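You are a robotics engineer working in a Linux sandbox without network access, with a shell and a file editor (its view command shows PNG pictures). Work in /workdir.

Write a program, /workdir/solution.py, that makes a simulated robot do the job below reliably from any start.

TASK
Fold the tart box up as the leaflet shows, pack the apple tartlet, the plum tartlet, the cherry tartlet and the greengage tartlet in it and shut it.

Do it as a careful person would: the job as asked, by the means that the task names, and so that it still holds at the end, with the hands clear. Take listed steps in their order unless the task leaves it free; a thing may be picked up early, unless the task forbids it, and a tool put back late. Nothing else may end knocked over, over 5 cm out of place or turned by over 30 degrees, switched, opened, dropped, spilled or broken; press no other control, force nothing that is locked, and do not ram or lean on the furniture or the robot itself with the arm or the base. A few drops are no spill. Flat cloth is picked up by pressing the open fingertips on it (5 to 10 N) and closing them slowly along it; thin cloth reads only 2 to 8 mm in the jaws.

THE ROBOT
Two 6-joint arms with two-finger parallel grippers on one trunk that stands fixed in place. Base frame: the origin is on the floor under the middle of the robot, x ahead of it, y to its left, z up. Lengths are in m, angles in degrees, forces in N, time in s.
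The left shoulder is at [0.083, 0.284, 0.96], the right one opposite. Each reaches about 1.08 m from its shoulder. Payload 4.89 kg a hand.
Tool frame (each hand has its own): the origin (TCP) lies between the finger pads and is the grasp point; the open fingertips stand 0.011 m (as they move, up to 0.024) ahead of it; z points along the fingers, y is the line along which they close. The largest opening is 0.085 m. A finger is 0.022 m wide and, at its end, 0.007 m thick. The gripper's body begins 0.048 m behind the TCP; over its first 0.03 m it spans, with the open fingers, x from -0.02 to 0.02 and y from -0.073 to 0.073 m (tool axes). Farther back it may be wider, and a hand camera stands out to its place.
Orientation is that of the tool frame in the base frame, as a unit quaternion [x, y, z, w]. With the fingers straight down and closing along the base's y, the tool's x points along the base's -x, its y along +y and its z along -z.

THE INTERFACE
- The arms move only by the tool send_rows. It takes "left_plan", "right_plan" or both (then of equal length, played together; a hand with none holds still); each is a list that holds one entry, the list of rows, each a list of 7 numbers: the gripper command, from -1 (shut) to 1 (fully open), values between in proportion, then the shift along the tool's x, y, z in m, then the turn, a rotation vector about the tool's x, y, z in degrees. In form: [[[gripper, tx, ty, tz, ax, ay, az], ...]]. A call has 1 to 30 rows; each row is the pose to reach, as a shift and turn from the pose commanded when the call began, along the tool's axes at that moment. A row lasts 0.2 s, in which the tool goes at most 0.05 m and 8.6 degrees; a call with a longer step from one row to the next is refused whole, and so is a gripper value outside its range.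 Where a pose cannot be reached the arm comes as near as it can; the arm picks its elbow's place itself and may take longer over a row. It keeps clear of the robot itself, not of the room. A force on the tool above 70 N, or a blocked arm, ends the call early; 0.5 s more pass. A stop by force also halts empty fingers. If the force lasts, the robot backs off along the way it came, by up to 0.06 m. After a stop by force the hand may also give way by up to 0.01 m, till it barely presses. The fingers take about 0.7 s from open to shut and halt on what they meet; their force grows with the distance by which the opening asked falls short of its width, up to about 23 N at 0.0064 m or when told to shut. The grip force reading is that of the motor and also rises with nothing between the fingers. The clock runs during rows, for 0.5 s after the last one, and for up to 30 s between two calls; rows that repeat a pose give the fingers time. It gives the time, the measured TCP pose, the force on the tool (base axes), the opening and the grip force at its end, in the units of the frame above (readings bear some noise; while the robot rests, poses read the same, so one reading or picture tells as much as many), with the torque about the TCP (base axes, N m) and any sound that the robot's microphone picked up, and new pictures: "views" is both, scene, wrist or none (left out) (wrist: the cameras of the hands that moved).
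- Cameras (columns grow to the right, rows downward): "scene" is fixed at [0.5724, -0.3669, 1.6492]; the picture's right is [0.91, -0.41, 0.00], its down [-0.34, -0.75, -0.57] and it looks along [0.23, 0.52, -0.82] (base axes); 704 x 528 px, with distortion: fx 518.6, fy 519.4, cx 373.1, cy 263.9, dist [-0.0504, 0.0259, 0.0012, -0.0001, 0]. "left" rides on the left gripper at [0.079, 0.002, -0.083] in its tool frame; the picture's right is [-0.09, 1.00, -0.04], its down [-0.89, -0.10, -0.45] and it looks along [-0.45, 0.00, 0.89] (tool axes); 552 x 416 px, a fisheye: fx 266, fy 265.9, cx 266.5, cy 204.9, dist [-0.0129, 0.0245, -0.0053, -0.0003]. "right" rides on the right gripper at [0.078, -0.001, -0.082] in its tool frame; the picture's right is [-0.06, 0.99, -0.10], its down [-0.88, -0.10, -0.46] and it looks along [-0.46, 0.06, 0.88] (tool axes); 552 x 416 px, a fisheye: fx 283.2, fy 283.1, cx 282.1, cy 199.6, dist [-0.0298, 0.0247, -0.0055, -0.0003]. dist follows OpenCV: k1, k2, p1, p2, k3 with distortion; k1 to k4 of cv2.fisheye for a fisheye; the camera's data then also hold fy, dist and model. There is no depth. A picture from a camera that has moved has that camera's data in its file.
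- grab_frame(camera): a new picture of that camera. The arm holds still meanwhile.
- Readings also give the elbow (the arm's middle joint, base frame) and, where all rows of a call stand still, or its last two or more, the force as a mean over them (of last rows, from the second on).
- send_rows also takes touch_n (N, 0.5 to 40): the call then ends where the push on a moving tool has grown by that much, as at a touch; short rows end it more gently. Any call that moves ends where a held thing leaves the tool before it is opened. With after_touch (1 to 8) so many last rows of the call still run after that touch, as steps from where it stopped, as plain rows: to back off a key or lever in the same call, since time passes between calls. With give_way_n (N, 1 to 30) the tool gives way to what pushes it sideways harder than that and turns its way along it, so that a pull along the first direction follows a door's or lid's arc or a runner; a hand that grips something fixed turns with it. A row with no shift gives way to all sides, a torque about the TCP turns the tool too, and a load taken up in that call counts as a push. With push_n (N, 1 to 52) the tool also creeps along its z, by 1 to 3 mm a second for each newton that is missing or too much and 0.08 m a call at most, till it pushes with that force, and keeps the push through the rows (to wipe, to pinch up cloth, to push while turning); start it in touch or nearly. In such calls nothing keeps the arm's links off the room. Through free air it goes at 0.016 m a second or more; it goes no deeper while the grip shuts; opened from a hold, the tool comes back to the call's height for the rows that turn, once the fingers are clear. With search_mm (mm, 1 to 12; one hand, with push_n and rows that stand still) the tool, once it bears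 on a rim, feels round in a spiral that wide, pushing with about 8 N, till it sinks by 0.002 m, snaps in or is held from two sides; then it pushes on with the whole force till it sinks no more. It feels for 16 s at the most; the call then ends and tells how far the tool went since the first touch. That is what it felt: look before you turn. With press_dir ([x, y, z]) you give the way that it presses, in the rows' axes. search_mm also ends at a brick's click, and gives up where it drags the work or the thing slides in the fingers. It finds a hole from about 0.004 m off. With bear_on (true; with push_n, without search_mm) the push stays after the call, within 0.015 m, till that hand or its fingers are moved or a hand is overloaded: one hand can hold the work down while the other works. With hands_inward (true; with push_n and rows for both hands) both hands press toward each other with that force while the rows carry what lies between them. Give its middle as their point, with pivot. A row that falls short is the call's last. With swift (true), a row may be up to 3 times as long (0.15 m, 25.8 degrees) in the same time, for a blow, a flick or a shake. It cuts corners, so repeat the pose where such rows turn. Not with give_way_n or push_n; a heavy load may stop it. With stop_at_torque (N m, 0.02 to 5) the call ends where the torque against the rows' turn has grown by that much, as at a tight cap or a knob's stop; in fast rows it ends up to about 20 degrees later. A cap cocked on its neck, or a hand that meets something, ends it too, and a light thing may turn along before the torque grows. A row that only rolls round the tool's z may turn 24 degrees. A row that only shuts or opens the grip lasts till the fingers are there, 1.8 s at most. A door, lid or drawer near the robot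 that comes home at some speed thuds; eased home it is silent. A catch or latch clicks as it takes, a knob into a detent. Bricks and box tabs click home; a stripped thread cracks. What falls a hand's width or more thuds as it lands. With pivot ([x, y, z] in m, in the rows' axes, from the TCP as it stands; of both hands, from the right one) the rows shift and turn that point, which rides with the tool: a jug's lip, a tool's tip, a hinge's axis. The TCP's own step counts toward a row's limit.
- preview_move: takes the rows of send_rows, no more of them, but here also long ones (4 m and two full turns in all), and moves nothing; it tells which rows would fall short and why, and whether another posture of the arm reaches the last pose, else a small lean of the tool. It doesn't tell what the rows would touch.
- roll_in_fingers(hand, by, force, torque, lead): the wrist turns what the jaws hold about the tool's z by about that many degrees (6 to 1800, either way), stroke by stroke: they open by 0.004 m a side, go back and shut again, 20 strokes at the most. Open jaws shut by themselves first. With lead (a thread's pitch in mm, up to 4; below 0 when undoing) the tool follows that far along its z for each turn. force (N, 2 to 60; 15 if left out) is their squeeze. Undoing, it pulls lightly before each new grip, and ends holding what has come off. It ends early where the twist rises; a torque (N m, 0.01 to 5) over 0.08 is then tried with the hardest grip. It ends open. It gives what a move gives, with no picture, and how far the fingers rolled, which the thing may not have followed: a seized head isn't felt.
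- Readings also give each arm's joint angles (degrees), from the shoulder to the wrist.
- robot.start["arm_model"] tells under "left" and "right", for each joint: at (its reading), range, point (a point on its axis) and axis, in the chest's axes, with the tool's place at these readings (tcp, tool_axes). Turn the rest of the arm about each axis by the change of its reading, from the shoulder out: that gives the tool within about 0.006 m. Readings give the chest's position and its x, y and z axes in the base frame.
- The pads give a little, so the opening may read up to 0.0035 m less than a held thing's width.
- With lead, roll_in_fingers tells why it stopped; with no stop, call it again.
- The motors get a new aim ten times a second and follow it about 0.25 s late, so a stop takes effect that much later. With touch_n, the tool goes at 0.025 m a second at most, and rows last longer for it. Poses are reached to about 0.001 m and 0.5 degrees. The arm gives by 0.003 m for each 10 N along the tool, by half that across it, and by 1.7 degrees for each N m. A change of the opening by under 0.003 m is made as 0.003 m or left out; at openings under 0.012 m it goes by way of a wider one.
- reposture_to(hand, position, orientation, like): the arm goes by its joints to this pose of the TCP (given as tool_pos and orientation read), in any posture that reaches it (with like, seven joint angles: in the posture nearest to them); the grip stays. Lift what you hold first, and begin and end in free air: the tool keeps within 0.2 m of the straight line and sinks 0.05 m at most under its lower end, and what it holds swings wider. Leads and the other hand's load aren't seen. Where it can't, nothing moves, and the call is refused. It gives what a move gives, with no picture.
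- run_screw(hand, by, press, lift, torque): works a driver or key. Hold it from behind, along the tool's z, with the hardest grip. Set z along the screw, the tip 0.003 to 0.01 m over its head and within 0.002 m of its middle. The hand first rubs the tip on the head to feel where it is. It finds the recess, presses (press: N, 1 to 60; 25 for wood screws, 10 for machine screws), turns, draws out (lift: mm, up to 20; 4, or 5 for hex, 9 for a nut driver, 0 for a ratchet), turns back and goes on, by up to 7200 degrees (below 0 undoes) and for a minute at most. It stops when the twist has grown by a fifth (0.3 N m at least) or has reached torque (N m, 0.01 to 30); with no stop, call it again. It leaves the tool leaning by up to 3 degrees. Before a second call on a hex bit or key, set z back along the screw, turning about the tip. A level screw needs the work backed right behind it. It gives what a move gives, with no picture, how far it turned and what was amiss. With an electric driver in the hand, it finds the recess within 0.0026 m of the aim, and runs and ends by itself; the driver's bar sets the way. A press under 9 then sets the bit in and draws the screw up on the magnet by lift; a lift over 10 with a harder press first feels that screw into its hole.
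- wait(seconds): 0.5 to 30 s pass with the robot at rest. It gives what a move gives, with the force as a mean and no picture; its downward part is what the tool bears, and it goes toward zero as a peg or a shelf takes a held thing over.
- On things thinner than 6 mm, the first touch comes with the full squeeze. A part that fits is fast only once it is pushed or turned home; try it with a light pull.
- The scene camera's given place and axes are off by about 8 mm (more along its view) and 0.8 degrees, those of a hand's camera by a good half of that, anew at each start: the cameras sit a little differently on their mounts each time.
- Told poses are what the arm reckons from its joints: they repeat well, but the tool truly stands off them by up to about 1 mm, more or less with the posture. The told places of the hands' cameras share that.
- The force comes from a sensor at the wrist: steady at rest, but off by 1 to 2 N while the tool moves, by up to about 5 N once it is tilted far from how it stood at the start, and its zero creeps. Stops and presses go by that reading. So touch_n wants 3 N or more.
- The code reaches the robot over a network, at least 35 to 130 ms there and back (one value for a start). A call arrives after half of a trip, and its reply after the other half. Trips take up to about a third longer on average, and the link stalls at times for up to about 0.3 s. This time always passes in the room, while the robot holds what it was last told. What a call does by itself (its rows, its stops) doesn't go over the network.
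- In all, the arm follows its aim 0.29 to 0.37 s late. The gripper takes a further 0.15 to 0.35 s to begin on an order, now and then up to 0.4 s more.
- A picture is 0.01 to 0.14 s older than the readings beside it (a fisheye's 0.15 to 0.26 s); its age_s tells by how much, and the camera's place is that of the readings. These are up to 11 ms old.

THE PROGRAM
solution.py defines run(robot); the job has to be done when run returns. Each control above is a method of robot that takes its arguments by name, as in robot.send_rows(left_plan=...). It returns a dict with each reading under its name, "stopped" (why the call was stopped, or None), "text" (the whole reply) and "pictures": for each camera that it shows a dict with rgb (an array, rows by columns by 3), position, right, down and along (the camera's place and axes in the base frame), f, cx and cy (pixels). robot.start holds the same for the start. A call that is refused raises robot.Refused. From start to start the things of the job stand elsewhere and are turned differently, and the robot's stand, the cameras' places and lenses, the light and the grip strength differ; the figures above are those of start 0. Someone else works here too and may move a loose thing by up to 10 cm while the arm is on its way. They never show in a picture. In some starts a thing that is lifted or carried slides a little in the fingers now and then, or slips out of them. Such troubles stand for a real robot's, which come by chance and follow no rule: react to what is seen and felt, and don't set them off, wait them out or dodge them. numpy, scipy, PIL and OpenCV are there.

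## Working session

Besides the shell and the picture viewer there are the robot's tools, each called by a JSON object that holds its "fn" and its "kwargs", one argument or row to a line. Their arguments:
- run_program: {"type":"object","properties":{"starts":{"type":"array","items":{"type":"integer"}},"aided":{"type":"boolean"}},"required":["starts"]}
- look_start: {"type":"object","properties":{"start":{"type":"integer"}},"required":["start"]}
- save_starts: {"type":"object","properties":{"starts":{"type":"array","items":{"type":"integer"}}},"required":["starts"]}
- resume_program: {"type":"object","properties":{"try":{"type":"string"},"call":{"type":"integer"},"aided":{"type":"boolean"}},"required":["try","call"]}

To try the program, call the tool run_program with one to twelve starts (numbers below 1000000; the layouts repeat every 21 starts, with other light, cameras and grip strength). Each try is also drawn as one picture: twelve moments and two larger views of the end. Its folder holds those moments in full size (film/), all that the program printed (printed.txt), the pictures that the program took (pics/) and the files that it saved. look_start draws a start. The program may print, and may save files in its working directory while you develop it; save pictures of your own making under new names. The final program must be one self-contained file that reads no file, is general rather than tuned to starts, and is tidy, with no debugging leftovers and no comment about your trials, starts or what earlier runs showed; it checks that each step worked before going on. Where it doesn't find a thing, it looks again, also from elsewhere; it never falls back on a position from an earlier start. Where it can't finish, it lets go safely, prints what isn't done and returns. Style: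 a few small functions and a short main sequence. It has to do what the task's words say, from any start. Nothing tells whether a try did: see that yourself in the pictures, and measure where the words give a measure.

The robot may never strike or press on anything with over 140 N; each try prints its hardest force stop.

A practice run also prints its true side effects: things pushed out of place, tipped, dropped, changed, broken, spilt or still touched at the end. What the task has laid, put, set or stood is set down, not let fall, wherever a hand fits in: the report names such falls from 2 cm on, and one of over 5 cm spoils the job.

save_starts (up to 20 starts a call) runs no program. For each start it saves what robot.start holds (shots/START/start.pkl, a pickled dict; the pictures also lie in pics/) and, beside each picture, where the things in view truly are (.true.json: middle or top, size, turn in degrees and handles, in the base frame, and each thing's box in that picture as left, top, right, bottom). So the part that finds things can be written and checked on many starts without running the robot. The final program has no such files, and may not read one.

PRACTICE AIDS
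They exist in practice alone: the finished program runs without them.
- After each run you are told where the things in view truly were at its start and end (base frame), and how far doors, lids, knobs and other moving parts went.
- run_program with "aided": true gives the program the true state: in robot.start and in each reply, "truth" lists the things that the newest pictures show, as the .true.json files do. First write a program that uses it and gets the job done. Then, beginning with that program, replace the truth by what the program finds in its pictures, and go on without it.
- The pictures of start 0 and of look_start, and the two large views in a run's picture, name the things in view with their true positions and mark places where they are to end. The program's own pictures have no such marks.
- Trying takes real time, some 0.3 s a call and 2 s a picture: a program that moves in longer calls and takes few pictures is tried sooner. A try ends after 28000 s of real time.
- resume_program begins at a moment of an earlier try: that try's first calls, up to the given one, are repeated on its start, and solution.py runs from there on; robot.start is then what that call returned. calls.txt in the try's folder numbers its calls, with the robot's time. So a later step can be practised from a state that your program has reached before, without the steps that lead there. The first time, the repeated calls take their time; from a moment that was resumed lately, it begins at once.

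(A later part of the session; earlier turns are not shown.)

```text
truly, parts that move: tart box left back ear turns from 90 (shut) to 0 (open) degrees: 0 at the start, -47.3 to 147.6 on the way, 86.4 at the end; tart box left side turns from 90 (shut) to 0 (open) degrees: -0 at the start, -0 to 151.5 on the way, 91.5 at the end; tart box back wall turns from 90 (shut) to 0 (open) degrees: -0 at the start, -0.1 to 90.5 on the way, 6.6 at the end; tart box left lid wing turns from 90 (shut) to 0 (open) degrees: 0 at the start, 0 to 151.8 on the way, 89 at the end; tart box left front ear turns from 90 (shut) to 0 (open) degrees: -0 at the start, -47.3 to 146 on the way, 89.6 at the end; tart box lid turns from 90 (shut) to 0 (open) degrees: 0 at the start, -2.3 to 1.3 on the way, -2 at the end; tart box front wall turns from 90 (shut) to 0 (open) degrees: -0 at the start, -0 to 90.5 on the way, 89.4 at the end; tart box right back ear turns from 90 (shut) to 0 (open) degrees: 0 at the start, -27.5 to 149.7 on the way, 86.5 at the end

start 140: the program ran to its end; ended at 1009 s after 435 calls; force stops 0; side effects: none; picture: runs/108_start140/film.png
truly, at the start (base frame, m): tart box middle [0.768, 0.201, 0.734], turned -34.0 degrees; apple tartlet middle [0.653, -0.445, 0.755], turned -121.0 degrees; tart box inside top [0.769, 0.203, 0.736], turned -34.0 degrees; plum tartlet middle [0.707, -0.376, 0.755], turned -127.0 degrees; cherry tartlet middle [0.777, -0.382, 0.755], turned -75.0 degrees; greengage tartlet middle [0.772, -0.489, 0.755], turned -157.0 degrees; tart box left front ear middle [0.62, 0.17, 0.734], turned to -0.0 degrees (shut 90.0, open 0.0); tart box inner wall middle [0.674, 0.064, 0.734], turned to 0.0 degrees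 (shut 90.0, open 0.0); pastry board middle [0.738, -0.417, 0.739], turned -107.0 degrees; tart box wall top middle [0.69, 0.087, 0.734], turned to -0.0 degrees (shut 90.0, open 0.0); tart box front wall middle [0.706, 0.111, 0.734], turned to -0.0 degrees (shut 90.0, open 0.0); tart box left side middle [0.682, 0.261, 0.734], turned to -0.0 degrees (shut 90.0, open 0.0); tart box right front ear middle [0.792, 0.052, 0.734], turned to -0.0 degrees (shut 90.0, open 0.0); tart box left back ear middle [0.744, 0.351, 0.734], turned to 0.0 degrees (shut 90.0, open 0.0); tart box right side middle [0.855, 0.142, 0.734], turned to -0.0 degrees (shut 90.0, open 0.0); tart box back wall middle [0.83, 0.292, 0.734], turned to -0.0 degrees (shut 90.0, open 0.0)
truly, at the end (base frame, m): tart box middle [0.711, 0.004, 0.734], turned -5.0 degrees; apple tartlet middle [0.683, 0.04, 0.746], turned -168.0 degrees; tart box inside top [0.711, 0.006, 0.736], turned -5.0 degrees; plum tartlet middle [0.677, -0.023, 0.746], turned -16.0 degrees; cherry tartlet middle [0.739, -0.026, 0.746], turned 20.0 degrees; greengage tartlet middle [0.743, 0.034, 0.746], turned 19.0 degrees; tart box wall top middle [0.704, -0.077, 0.785], turned to 92.2 degrees (shut 90.0, open 0.0); tart box right side middle [0.79, -0.002, 0.76], turned to 89.7 degrees (shut 90.0, open 0.0); tart box left side middle [0.632, 0.011, 0.76], turned to 89.7 degrees (shut 90.0, open 0.0); tart box inner wall middle [0.704, -0.073, 0.76], turned to 87.0 degrees (shut 90.0, open 0.0); tart box left back ear middle [0.667, 0.091, 0.76], turned to 86.1 degrees (shut 90.0, open 0.0); tart box right back ear middle [0.768, 0.083, 0.76], turned to 85.3 degrees (shut 90.0, open 0.0); tart box front wall middle [0.704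, -0.08, 0.76], turned to 89.4 degrees (shut 90.0, open 0.0); tart box lid flap middle [0.732, 0.255, 0.873], turned to 68.8 degrees (shut 90.0, open 0.0); tart box back wall middle [0.719, 0.109, 0.749], turned to 34.5 degrees (shut 90.0, open 0.0); tart box left lid wing middle [0.651, 0.193, 0.826], turned to 89.0 degrees (shut 90.0, open 0.0)
truly, parts that move: tart box left front ear turns from 90 (shut) to 0 (open) degrees: -0 at the start, -40 to 146.1 on the way, 89.6 at the end; tart box inner wall turns from 90 (shut) to 0 (open) degrees: 0 at the start, 0 to 128.7 on the way, 87 at the end; tart box wall top turns from 90 (shut) to 0 (open) degrees: -0 at the start, -0 to 93.4 on the way, 92.2 at the end; tart box front wall turns from 90 (shut) to 0 (open) degrees: -0 at the start, -0 to 90.6 on the way, 89.4 at the end; tart box left side turns from 90 (shut) to 0 (open) degrees: -0 at the start, -0 to 149.7 on the way, 89.7 at the end; tart box right front ear turns from 90 (shut) to 0 (open) degrees: -0 at the start, -27.9 to 145.6 on the way, 89.6 at the end; tart box left back ear turns from 90 (shut) to 0 (open) degrees: 0 at the start, -39.9 to 148.5 on the way, 86.1 at the end; tart box right side turns from 90 (shut) to 0 (open) degrees: -0 at the start, -0 to 146.7 on the way, 89.7 at the end

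start 141: the program ran to its end; ended at 975 s after 463 calls; force stops 0; side effects: greengage tartlet was let fall 2 cm into its place; picture: runs/108_start141/film.png
truly, at the start (base frame, m): tart box middle [0.755, 0.265, 0.749], turned -18.0 degrees; apple tartlet middle [0.757, -0.187, 0.77], turned 18.0 degrees; tart box inside top [0.755, 0.266, 0.751], turned -18.0 degrees; plum tartlet middle [0.839, -0.228, 0.77], turned 91.0 degrees; cherry tartlet middle [0.809, -0.107, 0.77], turned 94.0 degrees; greengage tartlet middle [0.888, -0.121, 0.77], turned -79.0 degrees; tart box left front ear middle [0.621, 0.193, 0.749], turned to -0.0 degrees (shut 90.0, open 0.0); tart box left side middle [0.655, 0.297, 0.749], turned to -0.0 degrees (shut 90.0, open 0.0); tart box front wall middle [0.72, 0.161, 0.749], turned to -0.0 degrees (shut 90.0, open 0.0); tart box wall top middle [0.712, 0.133, 0.749], turned to -0.0 degrees (shut 90.0, open 0.0); tart box inner wall middle [0.703, 0.106, 0.749], turned to 0.0 degrees (shut 90.0, open 0.0); tart box left back ear middle [0.689, 0.401, 0.749], turned to 0.0 degrees (shut 90.0, open 0.0); tart box back wall middle [0.789, 0.369, 0.749], turned to -0.0 degrees (shut 90.0, open 0.0); tart box right front ear middle [0.82, 0.128, 0.749], turned to -0.0 degrees (shut 90.0, open 0.0); tart box right side middle [0.854, 0.232, 0.749], turned to -0.0 degrees (shut 90.0, open 0.0); pastry board middle [0.823, -0.157, 0.754], turned 146.0 degrees
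truly, at the end (base frame, m): tart box middle [0.7, 0.145, 0.749], turned 6.0 degrees; apple tartlet middle [0.665, 0.174, 0.761], turned -109.0 degrees; tart box inside top [0.699, 0.147, 0.751], turned 6.0 degrees; plum tartlet middle [0.673, 0.112, 0.761], turned -173.0 degrees; cherry tartlet middle [0.728, 0.182, 0.761], turned -123.0 degrees; greengage tartlet middle [0.766, 0.071, 0.812], turned 62.0 degrees; tart box lid flap middle [0.671, 0.399, 0.884], turned to 67.4 degrees (shut 90.0, open 0.0); tart box wall top middle [0.709, 0.065, 0.8], turned to 89.9 degrees (shut 90.0, open 0.0); tart box right side middle [0.778, 0.154, 0.775], turned to 89.4 degrees (shut 90.0, open 0.0); tart box inner wall middle [0.708, 0.069, 0.775], turned to 89.3 degrees (shut 90.0, open 0.0); tart box front wall middle [0.709, 0.062, 0.775], turned to 89.4 degrees (shut 90.0, open 0.0); tart box lid middle [0.678, 0.337, 0.82], turned to -0.4 degrees (shut 90.0, open 0.0); tart box right lid wing middle [0.753, 0.338, 0.839], turned to 88.6 degrees (shut 90.0, open 0.0); tart box left lid wing middle [0.605, 0.321, 0.839], turned to 89.2 degrees (shut 90.0, open 0.0); tart box right back ear middle [0.741, 0.233, 0.775], turned to 85.7 degrees (shut 90.0, open 0.0); tart box left side middle [0.621, 0.137, 0.775], turned to 89.4 degrees (shut 90.0, open 0.0)
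truly, parts that move: tart box left front ear turns from 90 (shut) to 0 (open) degrees: -0 at the start, -36.5 to 143.9 on the way, 89.6 at the end; tart box left side turns from 90 (shut) to 0 (open) degrees: -0 at the start, -0 to 148.8 on the way, 89.4 at the end; tart box front wall turns from 90 (shut) to 0 (open) degrees: -0 at the start, -0 to 90.5 on the way, 89.4 at the end; tart box wall top turns from 90 (shut) to 0 (open) degrees: -0 at the start, -0 to 91.2 on the way, 89.9 at the end; tart box inner wall turns from 90 (shut) to 0 (open) degrees: 0 at the start, 0 to 131.7 on the way, 89.3 at the end; tart box left back ear turns from 90 (shut) to 0 (open) degrees: 0 at the start, -36.4 to 147.4 on the way, 85.5 at the end; tart box back wall turns from 90 (shut) to 0 (open) degrees: -0 at the start, -0.1 to 90.5 on the way, 33.4 at the end; tart box right front ear turns from 90 (shut) to 0 (open) degrees: -0 at the start, -27.8 to 146.2 on the way, 89.6 at the end

start 142: the program ran to its end; ended at 1513 s after 809 calls; force stops 0; side effects: greengage tartlet was dropped, not set down; greengage tartlet was let fall 7 cm into its place; picture: runs/108_start142/film.png
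truly, at the start (base frame, m): tart box middle [0.772, 0.359, 0.739], turned 46.0 degrees; apple tartlet middle [0.942, -0.089, 0.759], turned 175.0 degrees; tart box inside top [0.771, 0.36, 0.741], turned 46.0 degrees; plum tartlet middle [1.015, -0.03, 0.759], turned 84.0 degrees; cherry tartlet middle [0.952, 0.048, 0.759], turned 83.0 degrees; greengage tartlet middle [0.892, -0.023, 0.759], turned 96.0 degrees; tart box left back ear middle [0.621, 0.359, 0.739], turned to 0.0 degrees (shut 90.0, open 0.0); tart box left lid wing middle [0.55, 0.442, 0.739], turned to 0.0 degrees (shut 90.0, open 0.0); tart box back wall middle [0.693, 0.435, 0.739], turned to -0.0 degrees (shut 90.0, open 0.0); tart box lid middle [0.617, 0.507, 0.739], turned to -0.0 degrees (shut 90.0, open 0.0); tart box left side middle [0.699, 0.283, 0.739], turned to 0.0 degrees (shut 90.0, open 0.0); tart box lid flap middle [0.545, 0.577, 0.739], turned to 0.0 degrees (shut 90.0, open 0.0); tart box right lid wing middle [0.68, 0.578, 0.739], turned to 0.0 degrees (shut 90.0, open 0.0); tart box right back ear middle [0.766, 0.51, 0.739], turned to 0.0 degrees (shut 90.0, open 0.0); tart box left front ear middle [0.779, 0.207, 0.739], turned to -0.0 degrees (shut 90.0, open 0.0); tart box right side middle [0.844, 0.434, 0.739], turned to -0.0 degrees (shut 90.0, open 0.0)
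truly, at the end (base frame, m): tart box middle [0.698, 0.147, 0.739], turned 5.0 degrees; apple tartlet middle [0.942, -0.089, 0.759], turned 175.0 degrees; tart box inside top [0.697, 0.148, 0.741], turned 5.0 degrees; plum tartlet middle [1.015, -0.03, 0.759], turned 84.0 degrees; cherry tartlet middle [0.952, 0.047, 0.759], turned 83.0 degrees; greengage tartlet middle [0.835, 0.058, 0.748], turned 12.0 degrees; tart box right side middle [0.776, 0.154, 0.765], turned to 89.6 degrees (shut 90.0, open 0.0); tart box wall top middle [0.705, 0.066, 0.79], turned to 91.3 degrees (shut 90.0, open 0.0); tart box front wall middle [0.705, 0.063, 0.765], turned to 89.4 degrees (shut 90.0, open 0.0); tart box inner wall middle [0.704, 0.07, 0.765], turned to 87.9 degrees (shut 90.0, open 0.0); tart box lid flap middle [0.675, 0.401, 0.874], turned to 68.6 degrees (shut 90.0, open 0.0); pastry board middle [0.955, -0.005, 0.744], turned 42.0 degrees; tart box left front ear middle [0.655, 0.062, 0.765], turned to 89.6 degrees (shut 90.0, open 0.0); tart box right back ear middle [0.741, 0.234, 0.765], turned to 85.7 degrees (shut 90.0, open 0.0); tart box left side middle [0.619, 0.14, 0.765], turned to 89.6 degrees (shut 90.0, open 0.0); tart box lid middle [0.681, 0.339, 0.811], turned to -0.4 degrees (shut 90.0, open 0.0)
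truly, parts that move: tart box left back ear turns from 90 (shut) to 0 (open) degrees: 0 at the start, -44.3 to 147.6 on the way, 85.6 at the end; tart box left lid wing turns from 90 (shut) to 0 (open) degrees: 0 at the start, -0.6 to 152.4 on the way, 89.5 at the end; tart box back wall turns from 90 (shut) to 0 (open) degrees: -0 at the start, -0.1 to 90.5 on the way, 33.4 at the end; tart box lid turns from 90 (shut) to 0 (open) degrees: -0 at the start, -0.5 to 0.7 on the way, -0.4 at the end; tart box left side turns from 90 (shut) to 0 (open) degrees: 0 at the start, -0.2 to 150.8 on the way, 89.6 at the end; tart box lid flap turns from 90 (shut) to 0 (open) degrees: 0 at the start, 0 to 118.5 on the way, 68.6 at the end; tart box right lid wing turns from 90 (shut) to 0 (open) degrees: 0 at the start, 0 to 151.1 on the way, 88.7 at the end; tart box right back ear turns from 90 (shut) to 0 (open) degrees: 0 at the start, -27.9 to 148.1 on the way, 85.7 at the end

start 144: the program ran to its end; ended at 1864 s after 859 calls; force stops 0; side effects: greengage tartlet was dropped, not set down; apple tartlet was let fall 4 cm into its place; greengage tartlet was let fall 5 cm into its place; picture: runs/108_start144/film.png
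truly, at the start (base frame, m): tart box middle [0.752, 0.286, 0.748], turned 42.0 degrees; apple tartlet middle [0.822, 0.003, 0.768], turned -9.0 degrees; tart box inside top [0.75, 0.287, 0.749], turned 42.0 degrees; plum tartlet middle [0.804, -0.1, 0.768], turned 17.0 degrees; cherry tartlet middle [0.872, -0.044, 0.768], turned 166.0 degrees; greengage tartlet middle [0.735, -0.055, 0.768], turned 50.0 degrees; tart box lid middle [0.608, 0.445, 0.748], turned to -0.0 degrees (shut 90.0, open 0.0); tart box back wall middle [0.678, 0.367, 0.748], turned to -0.0 degrees (shut 90.0, open 0.0); tart box left lid wing middle [0.536, 0.384, 0.748], turned to 0.0 degrees (shut 90.0, open 0.0); tart box right lid wing middle [0.676, 0.51, 0.748], turned to 0.0 degrees (shut 90.0, open 0.0); tart box left back ear middle [0.601, 0.297, 0.748], turned to 0.0 degrees (shut 90.0, open 0.0); tart box right back ear middle [0.756, 0.437, 0.748], turned to 0.0 degrees (shut 90.0, open 0.0); tart box lid flap middle [0.542, 0.519, 0.748], turned to 0.0 degrees (shut 90.0, open 0.0); tart box left side middle [0.674, 0.216, 0.748], turned to -0.0 degrees (shut 90.0, open 0.0); tart box right side middle [0.829, 0.356, 0.748], turned to -0.0 degrees (shut 90.0, open 0.0); pastry board middle [0.822, -0.057, 0.752], turned 128.0 degrees
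truly, at the end (base frame, m): tart box middle [0.668, 0.182, 0.748], turned 7.0 degrees; apple tartlet middle [0.675, 0.13, 0.771], turned 47.0 degrees; tart box inside top [0.668, 0.184, 0.749], turned 7.0 degrees; plum tartlet middle [0.633, 0.21, 0.76], turned -24.0 degrees; cherry tartlet middle [0.859, -0.017, 0.768], turned 174.0 degrees; greengage tartlet middle [0.703, 0.072, 0.768], turned -2.0 degrees; pastry board middle [0.822, -0.057, 0.752], turned 128.0 degrees; tart box lid flap middle [0.639, 0.435, 0.882], turned to 68.6 degrees (shut 90.0, open 0.0); tart box wall top middle [0.677, 0.101, 0.798], turned to 92.4 degrees (shut 90.0, open 0.0); tart box lid middle [0.646, 0.374, 0.819], turned to -0.5 degrees (shut 90.0, open 0.0); tart box front wall middle [0.678, 0.098, 0.773], turned to 89.5 degrees (shut 90.0, open 0.0); tart box inner wall middle [0.677, 0.105, 0.773], turned to 86.8 degrees (shut 90.0, open 0.0); tart box right lid wing middle [0.722, 0.374, 0.837], turned to 87.7 degrees (shut 90.0, open 0.0); tart box left lid wing middle [0.573, 0.357, 0.837], turned to 88.4 degrees (shut 90.0, open 0.0); tart box right side middle [0.747, 0.191, 0.773], turned to 89.7 degrees (shut 90.0, open 0.0); tart box left front ear middle [0.628, 0.096, 0.773], turned to 89.6 degrees (shut 90.0, open 0.0)
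truly, parts that move: tart box lid turns from 90 (shut) to 0 (open) degrees: -0 at the start, -0.5 to 1.4 on the way, -0.5 at the end; tart box back wall turns from 90 (shut) to 0 (open) degrees: -0 at the start, -0.1 to 90.5 on the way, 33.5 at the end; tart box left lid wing turns from 90 (shut) to 0 (open) degrees: 0 at the start, -0.1 to 150.6 on the way, 88.4 at the end; tart box right lid wing turns from 90 (shut) to 0 (open) degrees: 0 at the start, 0 to 149.4 on the way, 87.7 at the end; tart box left back ear turns from 90 (shut) to 0 (open) degrees: 0 at the start, -34.6 to 147.7 on the way, 85.7 at the end; tart box right back ear turns from 90 (shut) to 0 (open) degrees: 0 at the start, -27.9 to 148.8 on the way, 86.3 at the end; tart box lid flap turns from 90 (shut) to 0 (open) degrees: 0 at the start, 0 to 118.6 on the way, 68.6 at the end; tart box left side turns from 90 (shut) to 0 (open) degrees: -0 at the start, -0 to 148.4 on the way, 89.7 at the end

start 128: the program ran to its end; ended at 1012 s after 444 calls; force stops 0; side effects: none; picture: runs/108_start128/film.png
truly, at the start (base frame, m): tart box middle [0.796, 0.131, 0.747], turned 15.0 degrees; apple tartlet middle [0.872, -0.261, 0.769], turned 123.0 degrees; tart box inside top [0.796, 0.133, 0.748], turned 15.0 degrees; plum tartlet middle [0.818, -0.388, 0.769], turned 68.0 degrees; cherry tartlet middle [0.898, -0.338, 0.769], turned -4.0 degrees; greengage tartlet middle [0.785, -0.304, 0.769], turned 113.0 degrees; tart box left back ear middle [0.667, 0.208, 0.747], turned to 0.0 degrees (shut 90.0, open 0.0); tart box left lid wing middle [0.648, 0.315, 0.747], turned to 0.0 degrees (shut 90.0, open 0.0); tart box left side middle [0.696, 0.103, 0.747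], turned to -0.0 degrees (shut 90.0, open 0.0); tart box back wall middle [0.767, 0.237, 0.747], turned to -0.0 degrees (shut 90.0, open 0.0); tart box lid middle [0.739, 0.337, 0.747], turned to 0.0 degrees (shut 90.0, open 0.0); tart box left front ear middle [0.725, -0.003, 0.747], turned to -0.0 degrees (shut 90.0, open 0.0); pastry board middle [0.859, -0.312, 0.752], turned -66.0 degrees; tart box lid flap middle [0.713, 0.434, 0.747], turned to 0.0 degrees (shut 90.0, open 0.0)
truly, at the end (base frame, m): tart box middle [0.728, 0.098, 0.747], turned -4.0 degrees; apple tartlet middle [0.762, 0.13, 0.759], turned -45.0 degrees; tart box inside top [0.728, 0.1, 0.748], turned -4.0 degrees; plum tartlet middle [0.694, 0.071, 0.759], turned 129.0 degrees; cherry tartlet middle [0.759, 0.067, 0.759], turned -166.0 degrees; greengage tartlet middle [0.699, 0.135, 0.759], turned 84.0 degrees; tart box wall top middle [0.723, 0.017, 0.798], turned to 89.4 degrees (shut 90.0, open 0.0); tart box right side middle [0.807, 0.093, 0.772], turned to 89.4 degrees (shut 90.0, open 0.0); tart box left side middle [0.649, 0.104, 0.772], turned to 89.4 degrees (shut 90.0, open 0.0); tart box inner wall middle [0.723, 0.021, 0.773], turned to 89.8 degrees (shut 90.0, open 0.0); tart box right back ear middle [0.785, 0.178, 0.773], turned to 85.7 degrees (shut 90.0, open 0.0); tart box left back ear middle [0.683, 0.185, 0.773], turned to 85.2 degrees (shut 90.0, open 0.0); tart box front wall middle [0.723, 0.014, 0.772], turned to 89.4 degrees (shut 90.0, open 0.0); tart box lid flap middle [0.745, 0.346, 0.89], turned to 68.2 degrees (shut 90.0, open 0.0); tart box back wall middle [0.735, 0.203, 0.762], turned to 36.2 degrees (shut 90.0, open 0.0); tart box right lid wing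 middle [0.815, 0.273, 0.841], turned to 88.2 degrees (shut 90.0, open 0.0)
truly, parts that move: tart box left back ear turns from 90 (shut) to 0 (open) degrees: 0 at the start, -34.5 to 146.6 on the way, 85.2 at the end; tart box left lid wing turns from 90 (shut) to 0 (open) degrees: 0 at the start, 0 to 150.8 on the way, 88.5 at the end; tart box left side turns from 90 (shut) to 0 (open) degrees: -0 at the start, -0.5 to 148.4 on the way, 89.4 at the end; tart box back wall turns from 90 (shut) to 0 (open) degrees: -0 at the start, -0.1 to 89.5 on the way, 36.2 at the end; tart box lid turns from 90 (shut) to 0 (open) degrees: 0 at the start, -0.4 to 0.6 on the way, -0.1 at the end; tart box left front ear turns from 90 (shut) to 0 (open) degrees: -0 at the start, -34.6 to 145.7 on the way, 89.6 at the end; tart box lid flap turns from 90 (shut) to 0 (open) degrees: 0 at the start, 0 to 117.7 on the way, 68.2 at the end; tart box right lid wing turns from 90 (shut) to 0 (open) degrees: 0 at the start, 0 to 150.2 on the way, 88.2 at the end

start 130: the program ran to its end; ended at 944 s after 443 calls; force stops 0; side effects: greengage tartlet was dropped, not set down; greengage tartlet was let fall 6 cm into its place; picture: runs/108_start130/film.png
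truly, at the start (base frame, m): tart box middle [0.811, 0.059, 0.734], turned -12.0 degrees; apple tartlet middle [0.901, -0.302, 0.754], turned -109.0 degrees; tart box inside top [0.812, 0.061, 0.736], turned -12.0 degrees; plum tartlet middle [0.857, -0.192, 0.754], turned -71.0 degrees; cherry tartlet middle [0.774, -0.299, 0.754], turned 151.0 degrees; greengage tartlet middle [0.766, -0.233, 0.754], turned -67.0 degrees; tart box left side middle [0.709, 0.081, 0.734], turned to -0.0 degrees (shut 90.0, open 0.0); tart box left front ear middle [0.686, -0.026, 0.734], turned to -0.0 degrees (shut 90.0, open 0.0); tart box left back ear middle [0.732, 0.188, 0.734], turned to 0.0 degrees (shut 90.0, open 0.0); tart box front wall middle [0.788, -0.048, 0.734], turned to -0.0 degrees (shut 90.0, open 0.0); tart box left lid wing middle [0.766, 0.292, 0.734], turned to 0.0 degrees (shut 90.0, open 0.0); tart box back wall middle [0.835, 0.166, 0.734], turned to -0.0 degrees (shut 90.0, open 0.0); tart box wall top middle [0.782, -0.076, 0.734], turned to -0.0 degrees (shut 90.0, open 0.0); pastry board middle [0.835, -0.253, 0.738], turned 97.0 degrees; tart box inner wall middle [0.776, -0.104, 0.734], turned to 0.0 degrees (shut 90.0, open 0.0); tart box lid middle [0.857, 0.268, 0.734], turned to 0.0 degrees (shut 90.0, open 0.0)
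truly, at the end (base frame, m): tart box middle [0.738, 0.067, 0.734], turned -2.0 degrees; apple tartlet middle [0.769, 0.037, 0.746], turned 123.0 degrees; tart box inside top [0.738, 0.069, 0.736], turned -2.0 degrees; plum tartlet middle [0.77, 0.099, 0.746], turned 115.0 degrees; cherry tartlet middle [0.707, 0.101, 0.746], turned 97.0 degrees; greengage tartlet middle [0.706, 0.039, 0.746], turned -29.0 degrees; tart box wall top middle [0.735, -0.014, 0.785], turned to 92.5 degrees (shut 90.0, open 0.0); tart box right side middle [0.817, 0.064, 0.76], turned to 89.7 degrees (shut 90.0, open 0.0); tart box left side middle [0.659, 0.07, 0.76], turned to 89.7 degrees (shut 90.0, open 0.0); tart box inner wall middle [0.735, -0.01, 0.76], turned to 86.7 degrees (shut 90.0, open 0.0); tart box right back ear middle [0.791, 0.148, 0.76], turned to 85.5 degrees (shut 90.0, open 0.0); tart box left back ear middle [0.69, 0.152, 0.76], turned to 85.1 degrees (shut 90.0, open 0.0); tart box lid flap middle [0.746, 0.323, 0.867], turned to 67.9 degrees (shut 90.0, open 0.0); tart box front wall middle [0.735, -0.017, 0.76], turned to 89.5 degrees (shut 90.0, open 0.0); tart box back wall middle [0.741, 0.173, 0.748], turned to 32.9 degrees (shut 90.0, open 0.0); tart box right lid wing middle [0.819, 0.25, 0.823], turned to 88.2 degrees (shut 90.0, open 0.0)
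truly, parts that move: tart box left side turns from 90 (shut) to 0 (open) degrees: -0 at the start, -1.1 to 149.3 on the way, 89.7 at the end; tart box left front ear turns from 90 (shut) to 0 (open) degrees: -0 at the start, -38.4 to 144.3 on the way, 89.6 at the end; tart box left back ear turns from 90 (shut) to 0 (open) degrees: 0 at the start, -38.4 to 146.7 on the way, 85.1 at the end; tart box front wall turns from 90 (shut) to 0 (open) degrees: -0 at the start, -0 to 90.6 on the way, 89.5 at the end; tart box left lid wing turns from 90 (shut) to 0 (open) degrees: 0 at the start, 0 to 150.5 on the way, 88.2 at the end; tart box back wall turns from 90 (shut) to 0 (open) degrees: -0 at the start, -0.1 to 90.5 on the way, 32.9 at the end; tart box wall top turns from 90 (shut) to 0 (open) degrees: -0 at the start, -0 to 93.9 on the way, 92.5 at the end; tart box inner wall turns from 90 (shut) to 0 (open) degrees: 0 at the start, 0 to 128 on the way, 86.7 at the end
```

```bash
cd /workdir; for d in runs/108*; do echo "== $d"; grep -E "DROP|FAILED|done pack" $d/log.txt | cut -c1-230; done
```

```text
== runs/108_start128
#241 592s DROP at 3 27 [  75.6 -361.2   32.5]
#243 597s DROPPED [('ap', [168.0, -348.0, 23.0], 0), ('pl', [123.0, -478.0, 23.0], 0), ('ch', [199.0, -423.0, 23.0], 0), ('gr', [63.0, -314.0, 10.0], 0)]
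#301 714s DROP at 10 27 [  64.2 -310.4   32.2]
#303 718s DROPPED [('ap', [168.0, -348.0, 23.0], 0), ('pl', [56.0, -296.0, 10.0], 0), ('ch', [199.0, -423.0, 23.0], 0), ('gr', [-32.0, 35.0, 13.0], 0)]
#354 820s DROP at 8 27 [ 128.6 -236.1   32.1]
#356 824s DROPPED [('ap', [124.0, -235.0, 10.0], 0), ('pl', [-33.0, -29.0, 13.0], 0), ('ch', [199.0, -423.0, 23.0], 0), ('gr', [-32.0, 35.0, 13.0], 0)]
#406 936s DROP at 13 27 [ 116.3 -225.4   31.1]
#408 940s DROPPED [('ap', [31.0, 35.0, 13.0], 0), ('pl', [-32.0, -29.0, 13.0], 0), ('ch', [98.0, -205.0, 10.0], 0), ('gr', [-32.0, 36.0, 13.0], 0)]
#444 1011s == done pack true [ 0.1  0.9 -0.8] 0.0 tilt 0 BW=36 FW=89 IW=90 LBE=85 LS=89 LF=68 RBE=86 RLW=88 RS=89 WT=89
== runs/108_start130
#239 559s DROP at 19 29 [   0.6 -129.9   85.3]
#241 561s DROPPED [('ap', [175.0, -363.0, 22.0], 0), ('pl', [127.0, -254.0, 22.0], 0), ('ch', [-29.0, -169.0, 11.0], 0), ('gr', [38.0, -298.0, 22.0], 0)]
#297 673s DROP at 25 27 [-25.4 -50.7  84.5]
#299 675s DROPPED [('ap', [174.0, -363.0, 22.0], 0), ('pl', [127.0, -254.0, 22.0], 0), ('ch', [-32.0, 34.0, 14.0], 0), ('gr', [-27.0, -37.0, 14.0], 0)]
#355 768s DROP at 7 27 [ 102.4 -181.5   32.4]
#357 772s DROPPED [('ap', [174.0, -363.0, 22.0], 0), ('pl', [104.0, -168.0, 11.0], 0), ('ch', [-32.0, 34.0, 14.0], 0), ('gr', [-31.0, -28.0, 14.0], 0)]
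#405 874s DROP at 16 27 [  84.6 -154.2   32.1]
#407 877s DROPPED [('ap', [87.0, -142.0, 11.0], 0), ('pl', [31.0, 34.0, 14.0], 0), ('ch', [-32.0, 34.0, 14.0], 0), ('gr', [-31.0, -28.0, 14.0], 0)]
#443 944s == done pack true [0.1 1.1 0.2] -0.2 tilt 0 BW=33 FW=90 IW=87 LBE=85 LS=90 LF=68 RBE=86 RLW=88 RS=90 WT=92
== runs/108_start132
#235 554s DROP at 18 27 [-37.6 -95.4  86.3]
#237 557s DROPPED [('ap', [-48.0, -215.0, 22.0], 0), ('pl', [56.0, -227.0, 22.0], 0), ('ch', [41.0, -313.0, 22.0], 0), ('gr', [-36.0, -135.0, 10.0], 180)]
#765 1432s FAILED pack Trouble('the tartlets could not all be set in the box') 
== runs/108_start133
#234 567s DROP at 21 50 [  68.5 -230.4   32. ]
#236 574s DROPPED [('ap', [245.0, -323.0, 23.0], 0), ('pl', [260.0, -427.0, 23.0], 0), ('ch', [144.0, -339.0, 23.0], 0), ('gr', [63.0, -218.0, 11.0], 0)]
#281 675s DROP at 23 27 [ -3.4 -81.7  84.9]
#283 676s DROPPED [('ap', [245.0, -323.0, 23.0], 0), ('pl', [260.0, -427.0, 23.0], 0), ('ch', [-8.0, -61.0, 29.0], 81), ('gr', [-31.0, 35.0, 14.0], 0)]
#320 756s DROP at 10 51 [ 13.3 -78.5  85.1]
#323 766s DROPPED [('ap', [22.0, -162.0, 11.0], 180), ('ch', [-8.0, -60.0, 29.0], 81), ('gr', [-30.0, 35.0, 14.0], 0)]
#350 829s DROP at 2 28 [-31.5 -29.1  85.9]
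#352 835s DROPPED [('ap', [-49.0, -15.0, 28.0], 77), ('pl', [260.0, -427.0, 23.0], 0), ('ch', [-7.0, -60.0, 29.0], 79), ('gr', [-31.0, 34.0, 14.0], 0)]
#419 983s FAILED pack Trouble('the tartlets could not all be set in the box') 
== runs/108_start134
#237 581s DROP at 22 27 [ -3.3 -36.7  85.4]
#239 582s DROPPED [('ap', [175.0, -360.0, 22.0], 0), ('pl', [142.0, -195.0, 22.0], 0), ('ch', [221.0, -237.0, 22.0], 0), ('gr', [-7.0, -27.0, 13.0], 0)]
#282 672s DROP at 17 29 [  53.7 -166.4   31.8]
#284 676s DROPPED [('ap', [52.0, -156.0, 10.0], 0), ('pl', [142.0, -195.0, 22.0], 0), ('ch', [221.0, -236.0, 22.0], 0), ('gr', [-31.0, 34.0, 13.0], 0)]
#330 767s DROP at 8 27 [ 112.3 -133.8   49.5]
#332 772s DROPPED [('ap', [-31.0, -27.0, 13.0], 0), ('pl', [90.0, -148.0, 10.0], 0), ('ch', [221.0, -236.0, 22.0], 0), ('gr', [-31.0, 34.0, 13.0], 0)]
#375 874s DROP at 20 50 [ 145.5 -153.9   32. ]
#377 880s DROPPED [('ap', [-31.0, -27.0, 13.0], 0), ('pl', [32.0, 34.0, 13.0], 0), ('ch', [141.0, -137.0, 10.0], 0), ('gr', [-31.0, 34.0, 13.0], 0)]
#431 997s == done pack true [-0.1  0.9 -0.6] 0.2 tilt 0 BW=34 FW=90 IW=87 LBE=85 LLW=89 LS=90 LF=68 RBE=85 RS=90 WT=92
== runs/108_start135
#232 588s DROP at 26 27 [-28.4  21.8  85.5]
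#234 590s DROPPED [('ap', [158.0, -179.0, 22.0], 0), ('pl', [-29.0, 21.0, 13.0], 0), ('ch', [119.0, -338.0, 22.0], 0), ('gr', [196.0, -251.0, 22.0], 0)]
#274 681s DROP at 14 27 [  36.2 -171.    31.8]
#276 685s DROPPED [('ap', [159.0, -179.0, 22.0], 0), ('pl', [-32.0, 35.0, 13.0], 0), ('ch', [30.0, -150.0, 10.0], 0), ('gr', [197.0, -251.0, 22.0], 0)]
#325 806s DROP at 7 27 [ 125.6 -124.5   32.5]
#327 811s DROPPED [('ap', [122.0, -127.0, 17.0], 18), ('pl', [-32.0, 35.0, 13.0], 0), ('ch', [-31.0, -27.0, 13.0], 0), ('gr', [196.0, -251.0, 22.0], 0)]
#371 930s DROP at 26 50 [ 111.5 -136.7   48.9]
#373 936s DROPPED [('ap', [34.0, 37.0, 13.0], 0), ('pl', [-32.0, 35.0, 13.0], 0), ('ch', [-31.0, -27.0, 13.0], 0), ('gr', [105.0, -123.0, 10.0], 0)]
#406 1007s == done pack true [-0.   1.4 -0.7] 0.1 tilt 0 BW=36 FW=90 IW=87 LBE=86 LLW=88 LS=90 LF=68 RBE=85 RS=90 WT=92
== runs/108_start136
#257 607s DROP at 3 27 [  80.3 -211.7   32. ]
#259 612s DROPPED [('ap', [135.0, -310.0, 22.0], 0), ('pl', [217.0, -275.0, 22.0], 0), ('ch', [83.0, -176.0, 22.0], 0), ('gr', [161.0, -186.0, 22.0], 0)]
#321 719s DROP at 15 28 [-16.8  -8.3  84.8]
#323 722s DROPPED [('ap', [-18.0, -3.0, 13.0], 0), ('pl', [216.0, -275.0, 22.0], 0), ('ch', [82.0, -176.0, 22.0], 0), ('gr', [160.0, -186.0, 22.0], 0)]
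#376 826s DROP at 25 27 [-21.7 -40.4  85.2]
#378 828s DROPPED [('ap', [-31.0, 35.0, 13.0], 0), ('pl', [216.0, -275.0, 22.0], 0), ('ch', [-28.0, -32.0, 13.0], 0), ('gr', [160.0, -186.0, 22.0], 0)]
#440 940s DROP at 3 27 [ 123.2 -126.3   50.4]
#442 945s DROPPED [('ap', [-31.0, 35.0, 13.0], 0), ('pl', [216.0, -276.0, 22.0], 0), ('ch', [-28.0, -32.0, 13.0], 0), ('gr', [131.0, -134.0, 22.0], 0)]
#625 1294s == done pack true [-0.2  0.8  0.1] -0.3 tilt 0 BW=37 FW=90 IW=87 LBE=86 LS=90 LF=68 RBE=86 RLW=88 RS=90 WT=92
== runs/108_start138
#236 583s DROP at 18 31 [ 57.  -58.7  84.9]
#238 586s DROPPED [('ap', [343.0, -254.0, 22.0], 0), ('pl', [292.0, -170.0, 22.0], 0), ('ch', [266.0, -308.0, 22.0], 0), ('gr', [52.0, -52.0, 26.0], 46)]
#304 732s DROP at 21 32 [  8.5 -14.6  84.3]
#306 735s DROPPED [('ap', [343.0, -253.0, 22.0], 0), ('pl', [292.0, -169.0, 22.0], 0), ('ch', [8.0, -14.0, 13.0], 0), ('gr', [52.0, -51.0, 26.0], 46)]
#378 890s DROP at 20 28 [ -5.  -33.7  85.5]
#380 893s DROPPED [('ap', [336.0, -243.0, 22.0], 0), ('pl', [285.0, -159.0, 22.0], 0), ('ch', [-66.0, 55.0, 13.0], 0), ('gr', [24.0, -3.0, 13.0], 0)]
#459 1059s DROP at 25 28 [-22.4 -27.5  85.6]
#461 1061s DROPPED [('ap', [330.0, -300.0, 22.0], 0), ('pl', [290.0, -210.0, 22.0], 0), ('ch', [-31.0, 33.0, 13.0], 0), ('gr', [-24.0, -28.0, 13.0], 0)]
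#564 1256s FAILED pack Trouble('the tartlets could not all be set in the box') 
== runs/108_start140
#228 572s DROP at 17 50 [ -24.2 -289.    32.2]
#231 581s DROPPED [('ap', [-23.0, -271.0, 10.0], 0), ('pl', [28.0, -379.0, 22.0], 0), ('ch', [98.0, -379.0, 22.0], 0), ('gr', [102.0, -486.0, 22.0], 0)]
#276 683s DROP at 18 27 [ -13.7 -140.8   50.3]
#278 686s DROPPED [('ap', [-31.0, 34.0, 13.0], 0), ('pl', [-9.0, -140.0, 10.0], 0), ('ch', [98.0, -379.0, 22.0], 0), ('gr', [102.0, -486.0, 22.0], 0)]
#332 795s DROP at 3 50 [  97.8 -463.4   31.8]
#335 806s DROPPED [('pl', [-31.0, -29.0, 13.0], 0), ('ch', [98.0, -378.0, 22.0], 0), ('gr', [98.0, -457.0, 22.0], 0)]
#392 927s DROP at 3 27 [  90.7 -349.2   31.9]
#394 932s DROPPED [('ap', [-31.0, 34.0, 13.0], 0), ('pl', [-31.0, -29.0, 13.0], 0), ('ch', [91.0, -303.0, 10.0], 0), ('gr', [30.0, 33.0, 13.0], 0)]
#435 1008s == done pack true [-0.2  0.7 -0.2] -0.0 tilt 0 BW=34 FW=89 IW=87 LBE=86 LLW=89 LS=90 LF=69 RBE=85 RS=90 WT=92
== runs/108_start141
#248 580s DROP at 22 27 [-21.3 -42.2  84.5]
#250 582s DROPPED [('ap', [-9.0, -13.0, 13.0], 0), ('pl', [95.0, -386.0, 22.0], 0), ('ch', [80.0, -262.0, 22.0], 0), ('gr', [156.0, -285.0, 22.0], 0)]
#312 691s DROP at 14 29 [  32.1 -215.1   42.5]
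#314 695s DROPPED [('ap', [-31.0, 34.0, 13.0], 0), ('pl', [29.0, -194.0, 10.0], 0), ('ch', [79.0, -262.0, 22.0], 0), ('gr', [156.0, -285.0, 22.0], 0)]
#381 810s DROP at 16 27 [  52.1 -101.3   84.3]
#383 812s DROPPED [('ap', [-31.0, 34.0, 13.0], 0), ('pl', [-31.0, -29.0, 13.0], 0), ('ch', [26.0, -230.0, 10.0], 0), ('gr', [156.0, -285.0, 22.0], 0)]
#442 935s DROP at 39 50 [ 60.5 -87.2  85. ]
#444 938s DROPPED [('ap', [-32.0, 34.0, 13.0], 0), ('pl', [-31.0, -29.0, 13.0], 0), ('ch', [32.0, 34.0, 13.0], 0), ('gr', [57.0, -80.0, 64.0], 1)]
#460 972s FAILED pack Trouble('a tartlet is not to be seen') 
== runs/108_start142
#267 633s DROP at 13 31 [ 91.3 -91.6  85.8]
#269 638s DROPPED [('ap', [223.0, -255.0, 21.0], 0), ('pl', [301.0, -202.0, 21.0], 0), ('ch', [245.0, -120.0, 21.0], 0), ('gr', [129.0, -100.0, 10.0], 180)]
#806 1513s FAILED pack Trouble('the tartlets could not all be set in the box') 
== runs/108_start144
#240 587s DROP at 12 27 [  13.4 -131.4   85.6]
#242 591s DROPPED [('ap', [134.0, -182.0, 22.0], 0), ('pl', [105.0, -283.0, 22.0], 0), ('ch', [179.0, -234.0, 22.0], 0), ('gr', [23.0, -101.0, 22.0], 79)]
#318 748s DROP at 20 27 [ 15.8 -77.   84.2]
#320 750s DROPPED [('ap', [-1.0, -48.0, 26.0], 78), ('pl', [-33.0, 33.0, 14.0], 0), ('ch', [176.0, -247.0, 22.0], 0), ('gr', [22.0, -112.0, 22.0], 79)]
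#362 835s DROP at 25 28 [ 150.1 -219.6   31.6]
#364 837s DROPPED [('ap', [-2.0, -48.0, 25.0], 79), ('pl', [-33.0, 33.0, 14.0], 0), ('ch', [156.0, -226.0, 22.0], 0), ('gr', [22.0, -112.0, 22.0], 79)]
#401 916s DROP at 27 28 [ 148.  -216.1   31.4]
#403 917s DROPPED [('ap', [-2.0, -48.0, 25.0], 79), ('pl', [-33.0, 34.0, 14.0], 0), ('ch', [158.0, -223.0, 22.0], 0), ('gr', [21.0, -112.0, 22.0], 79)]
#856 1864s FAILED pack Trouble('the tartlets could not all be set in the box') 
```

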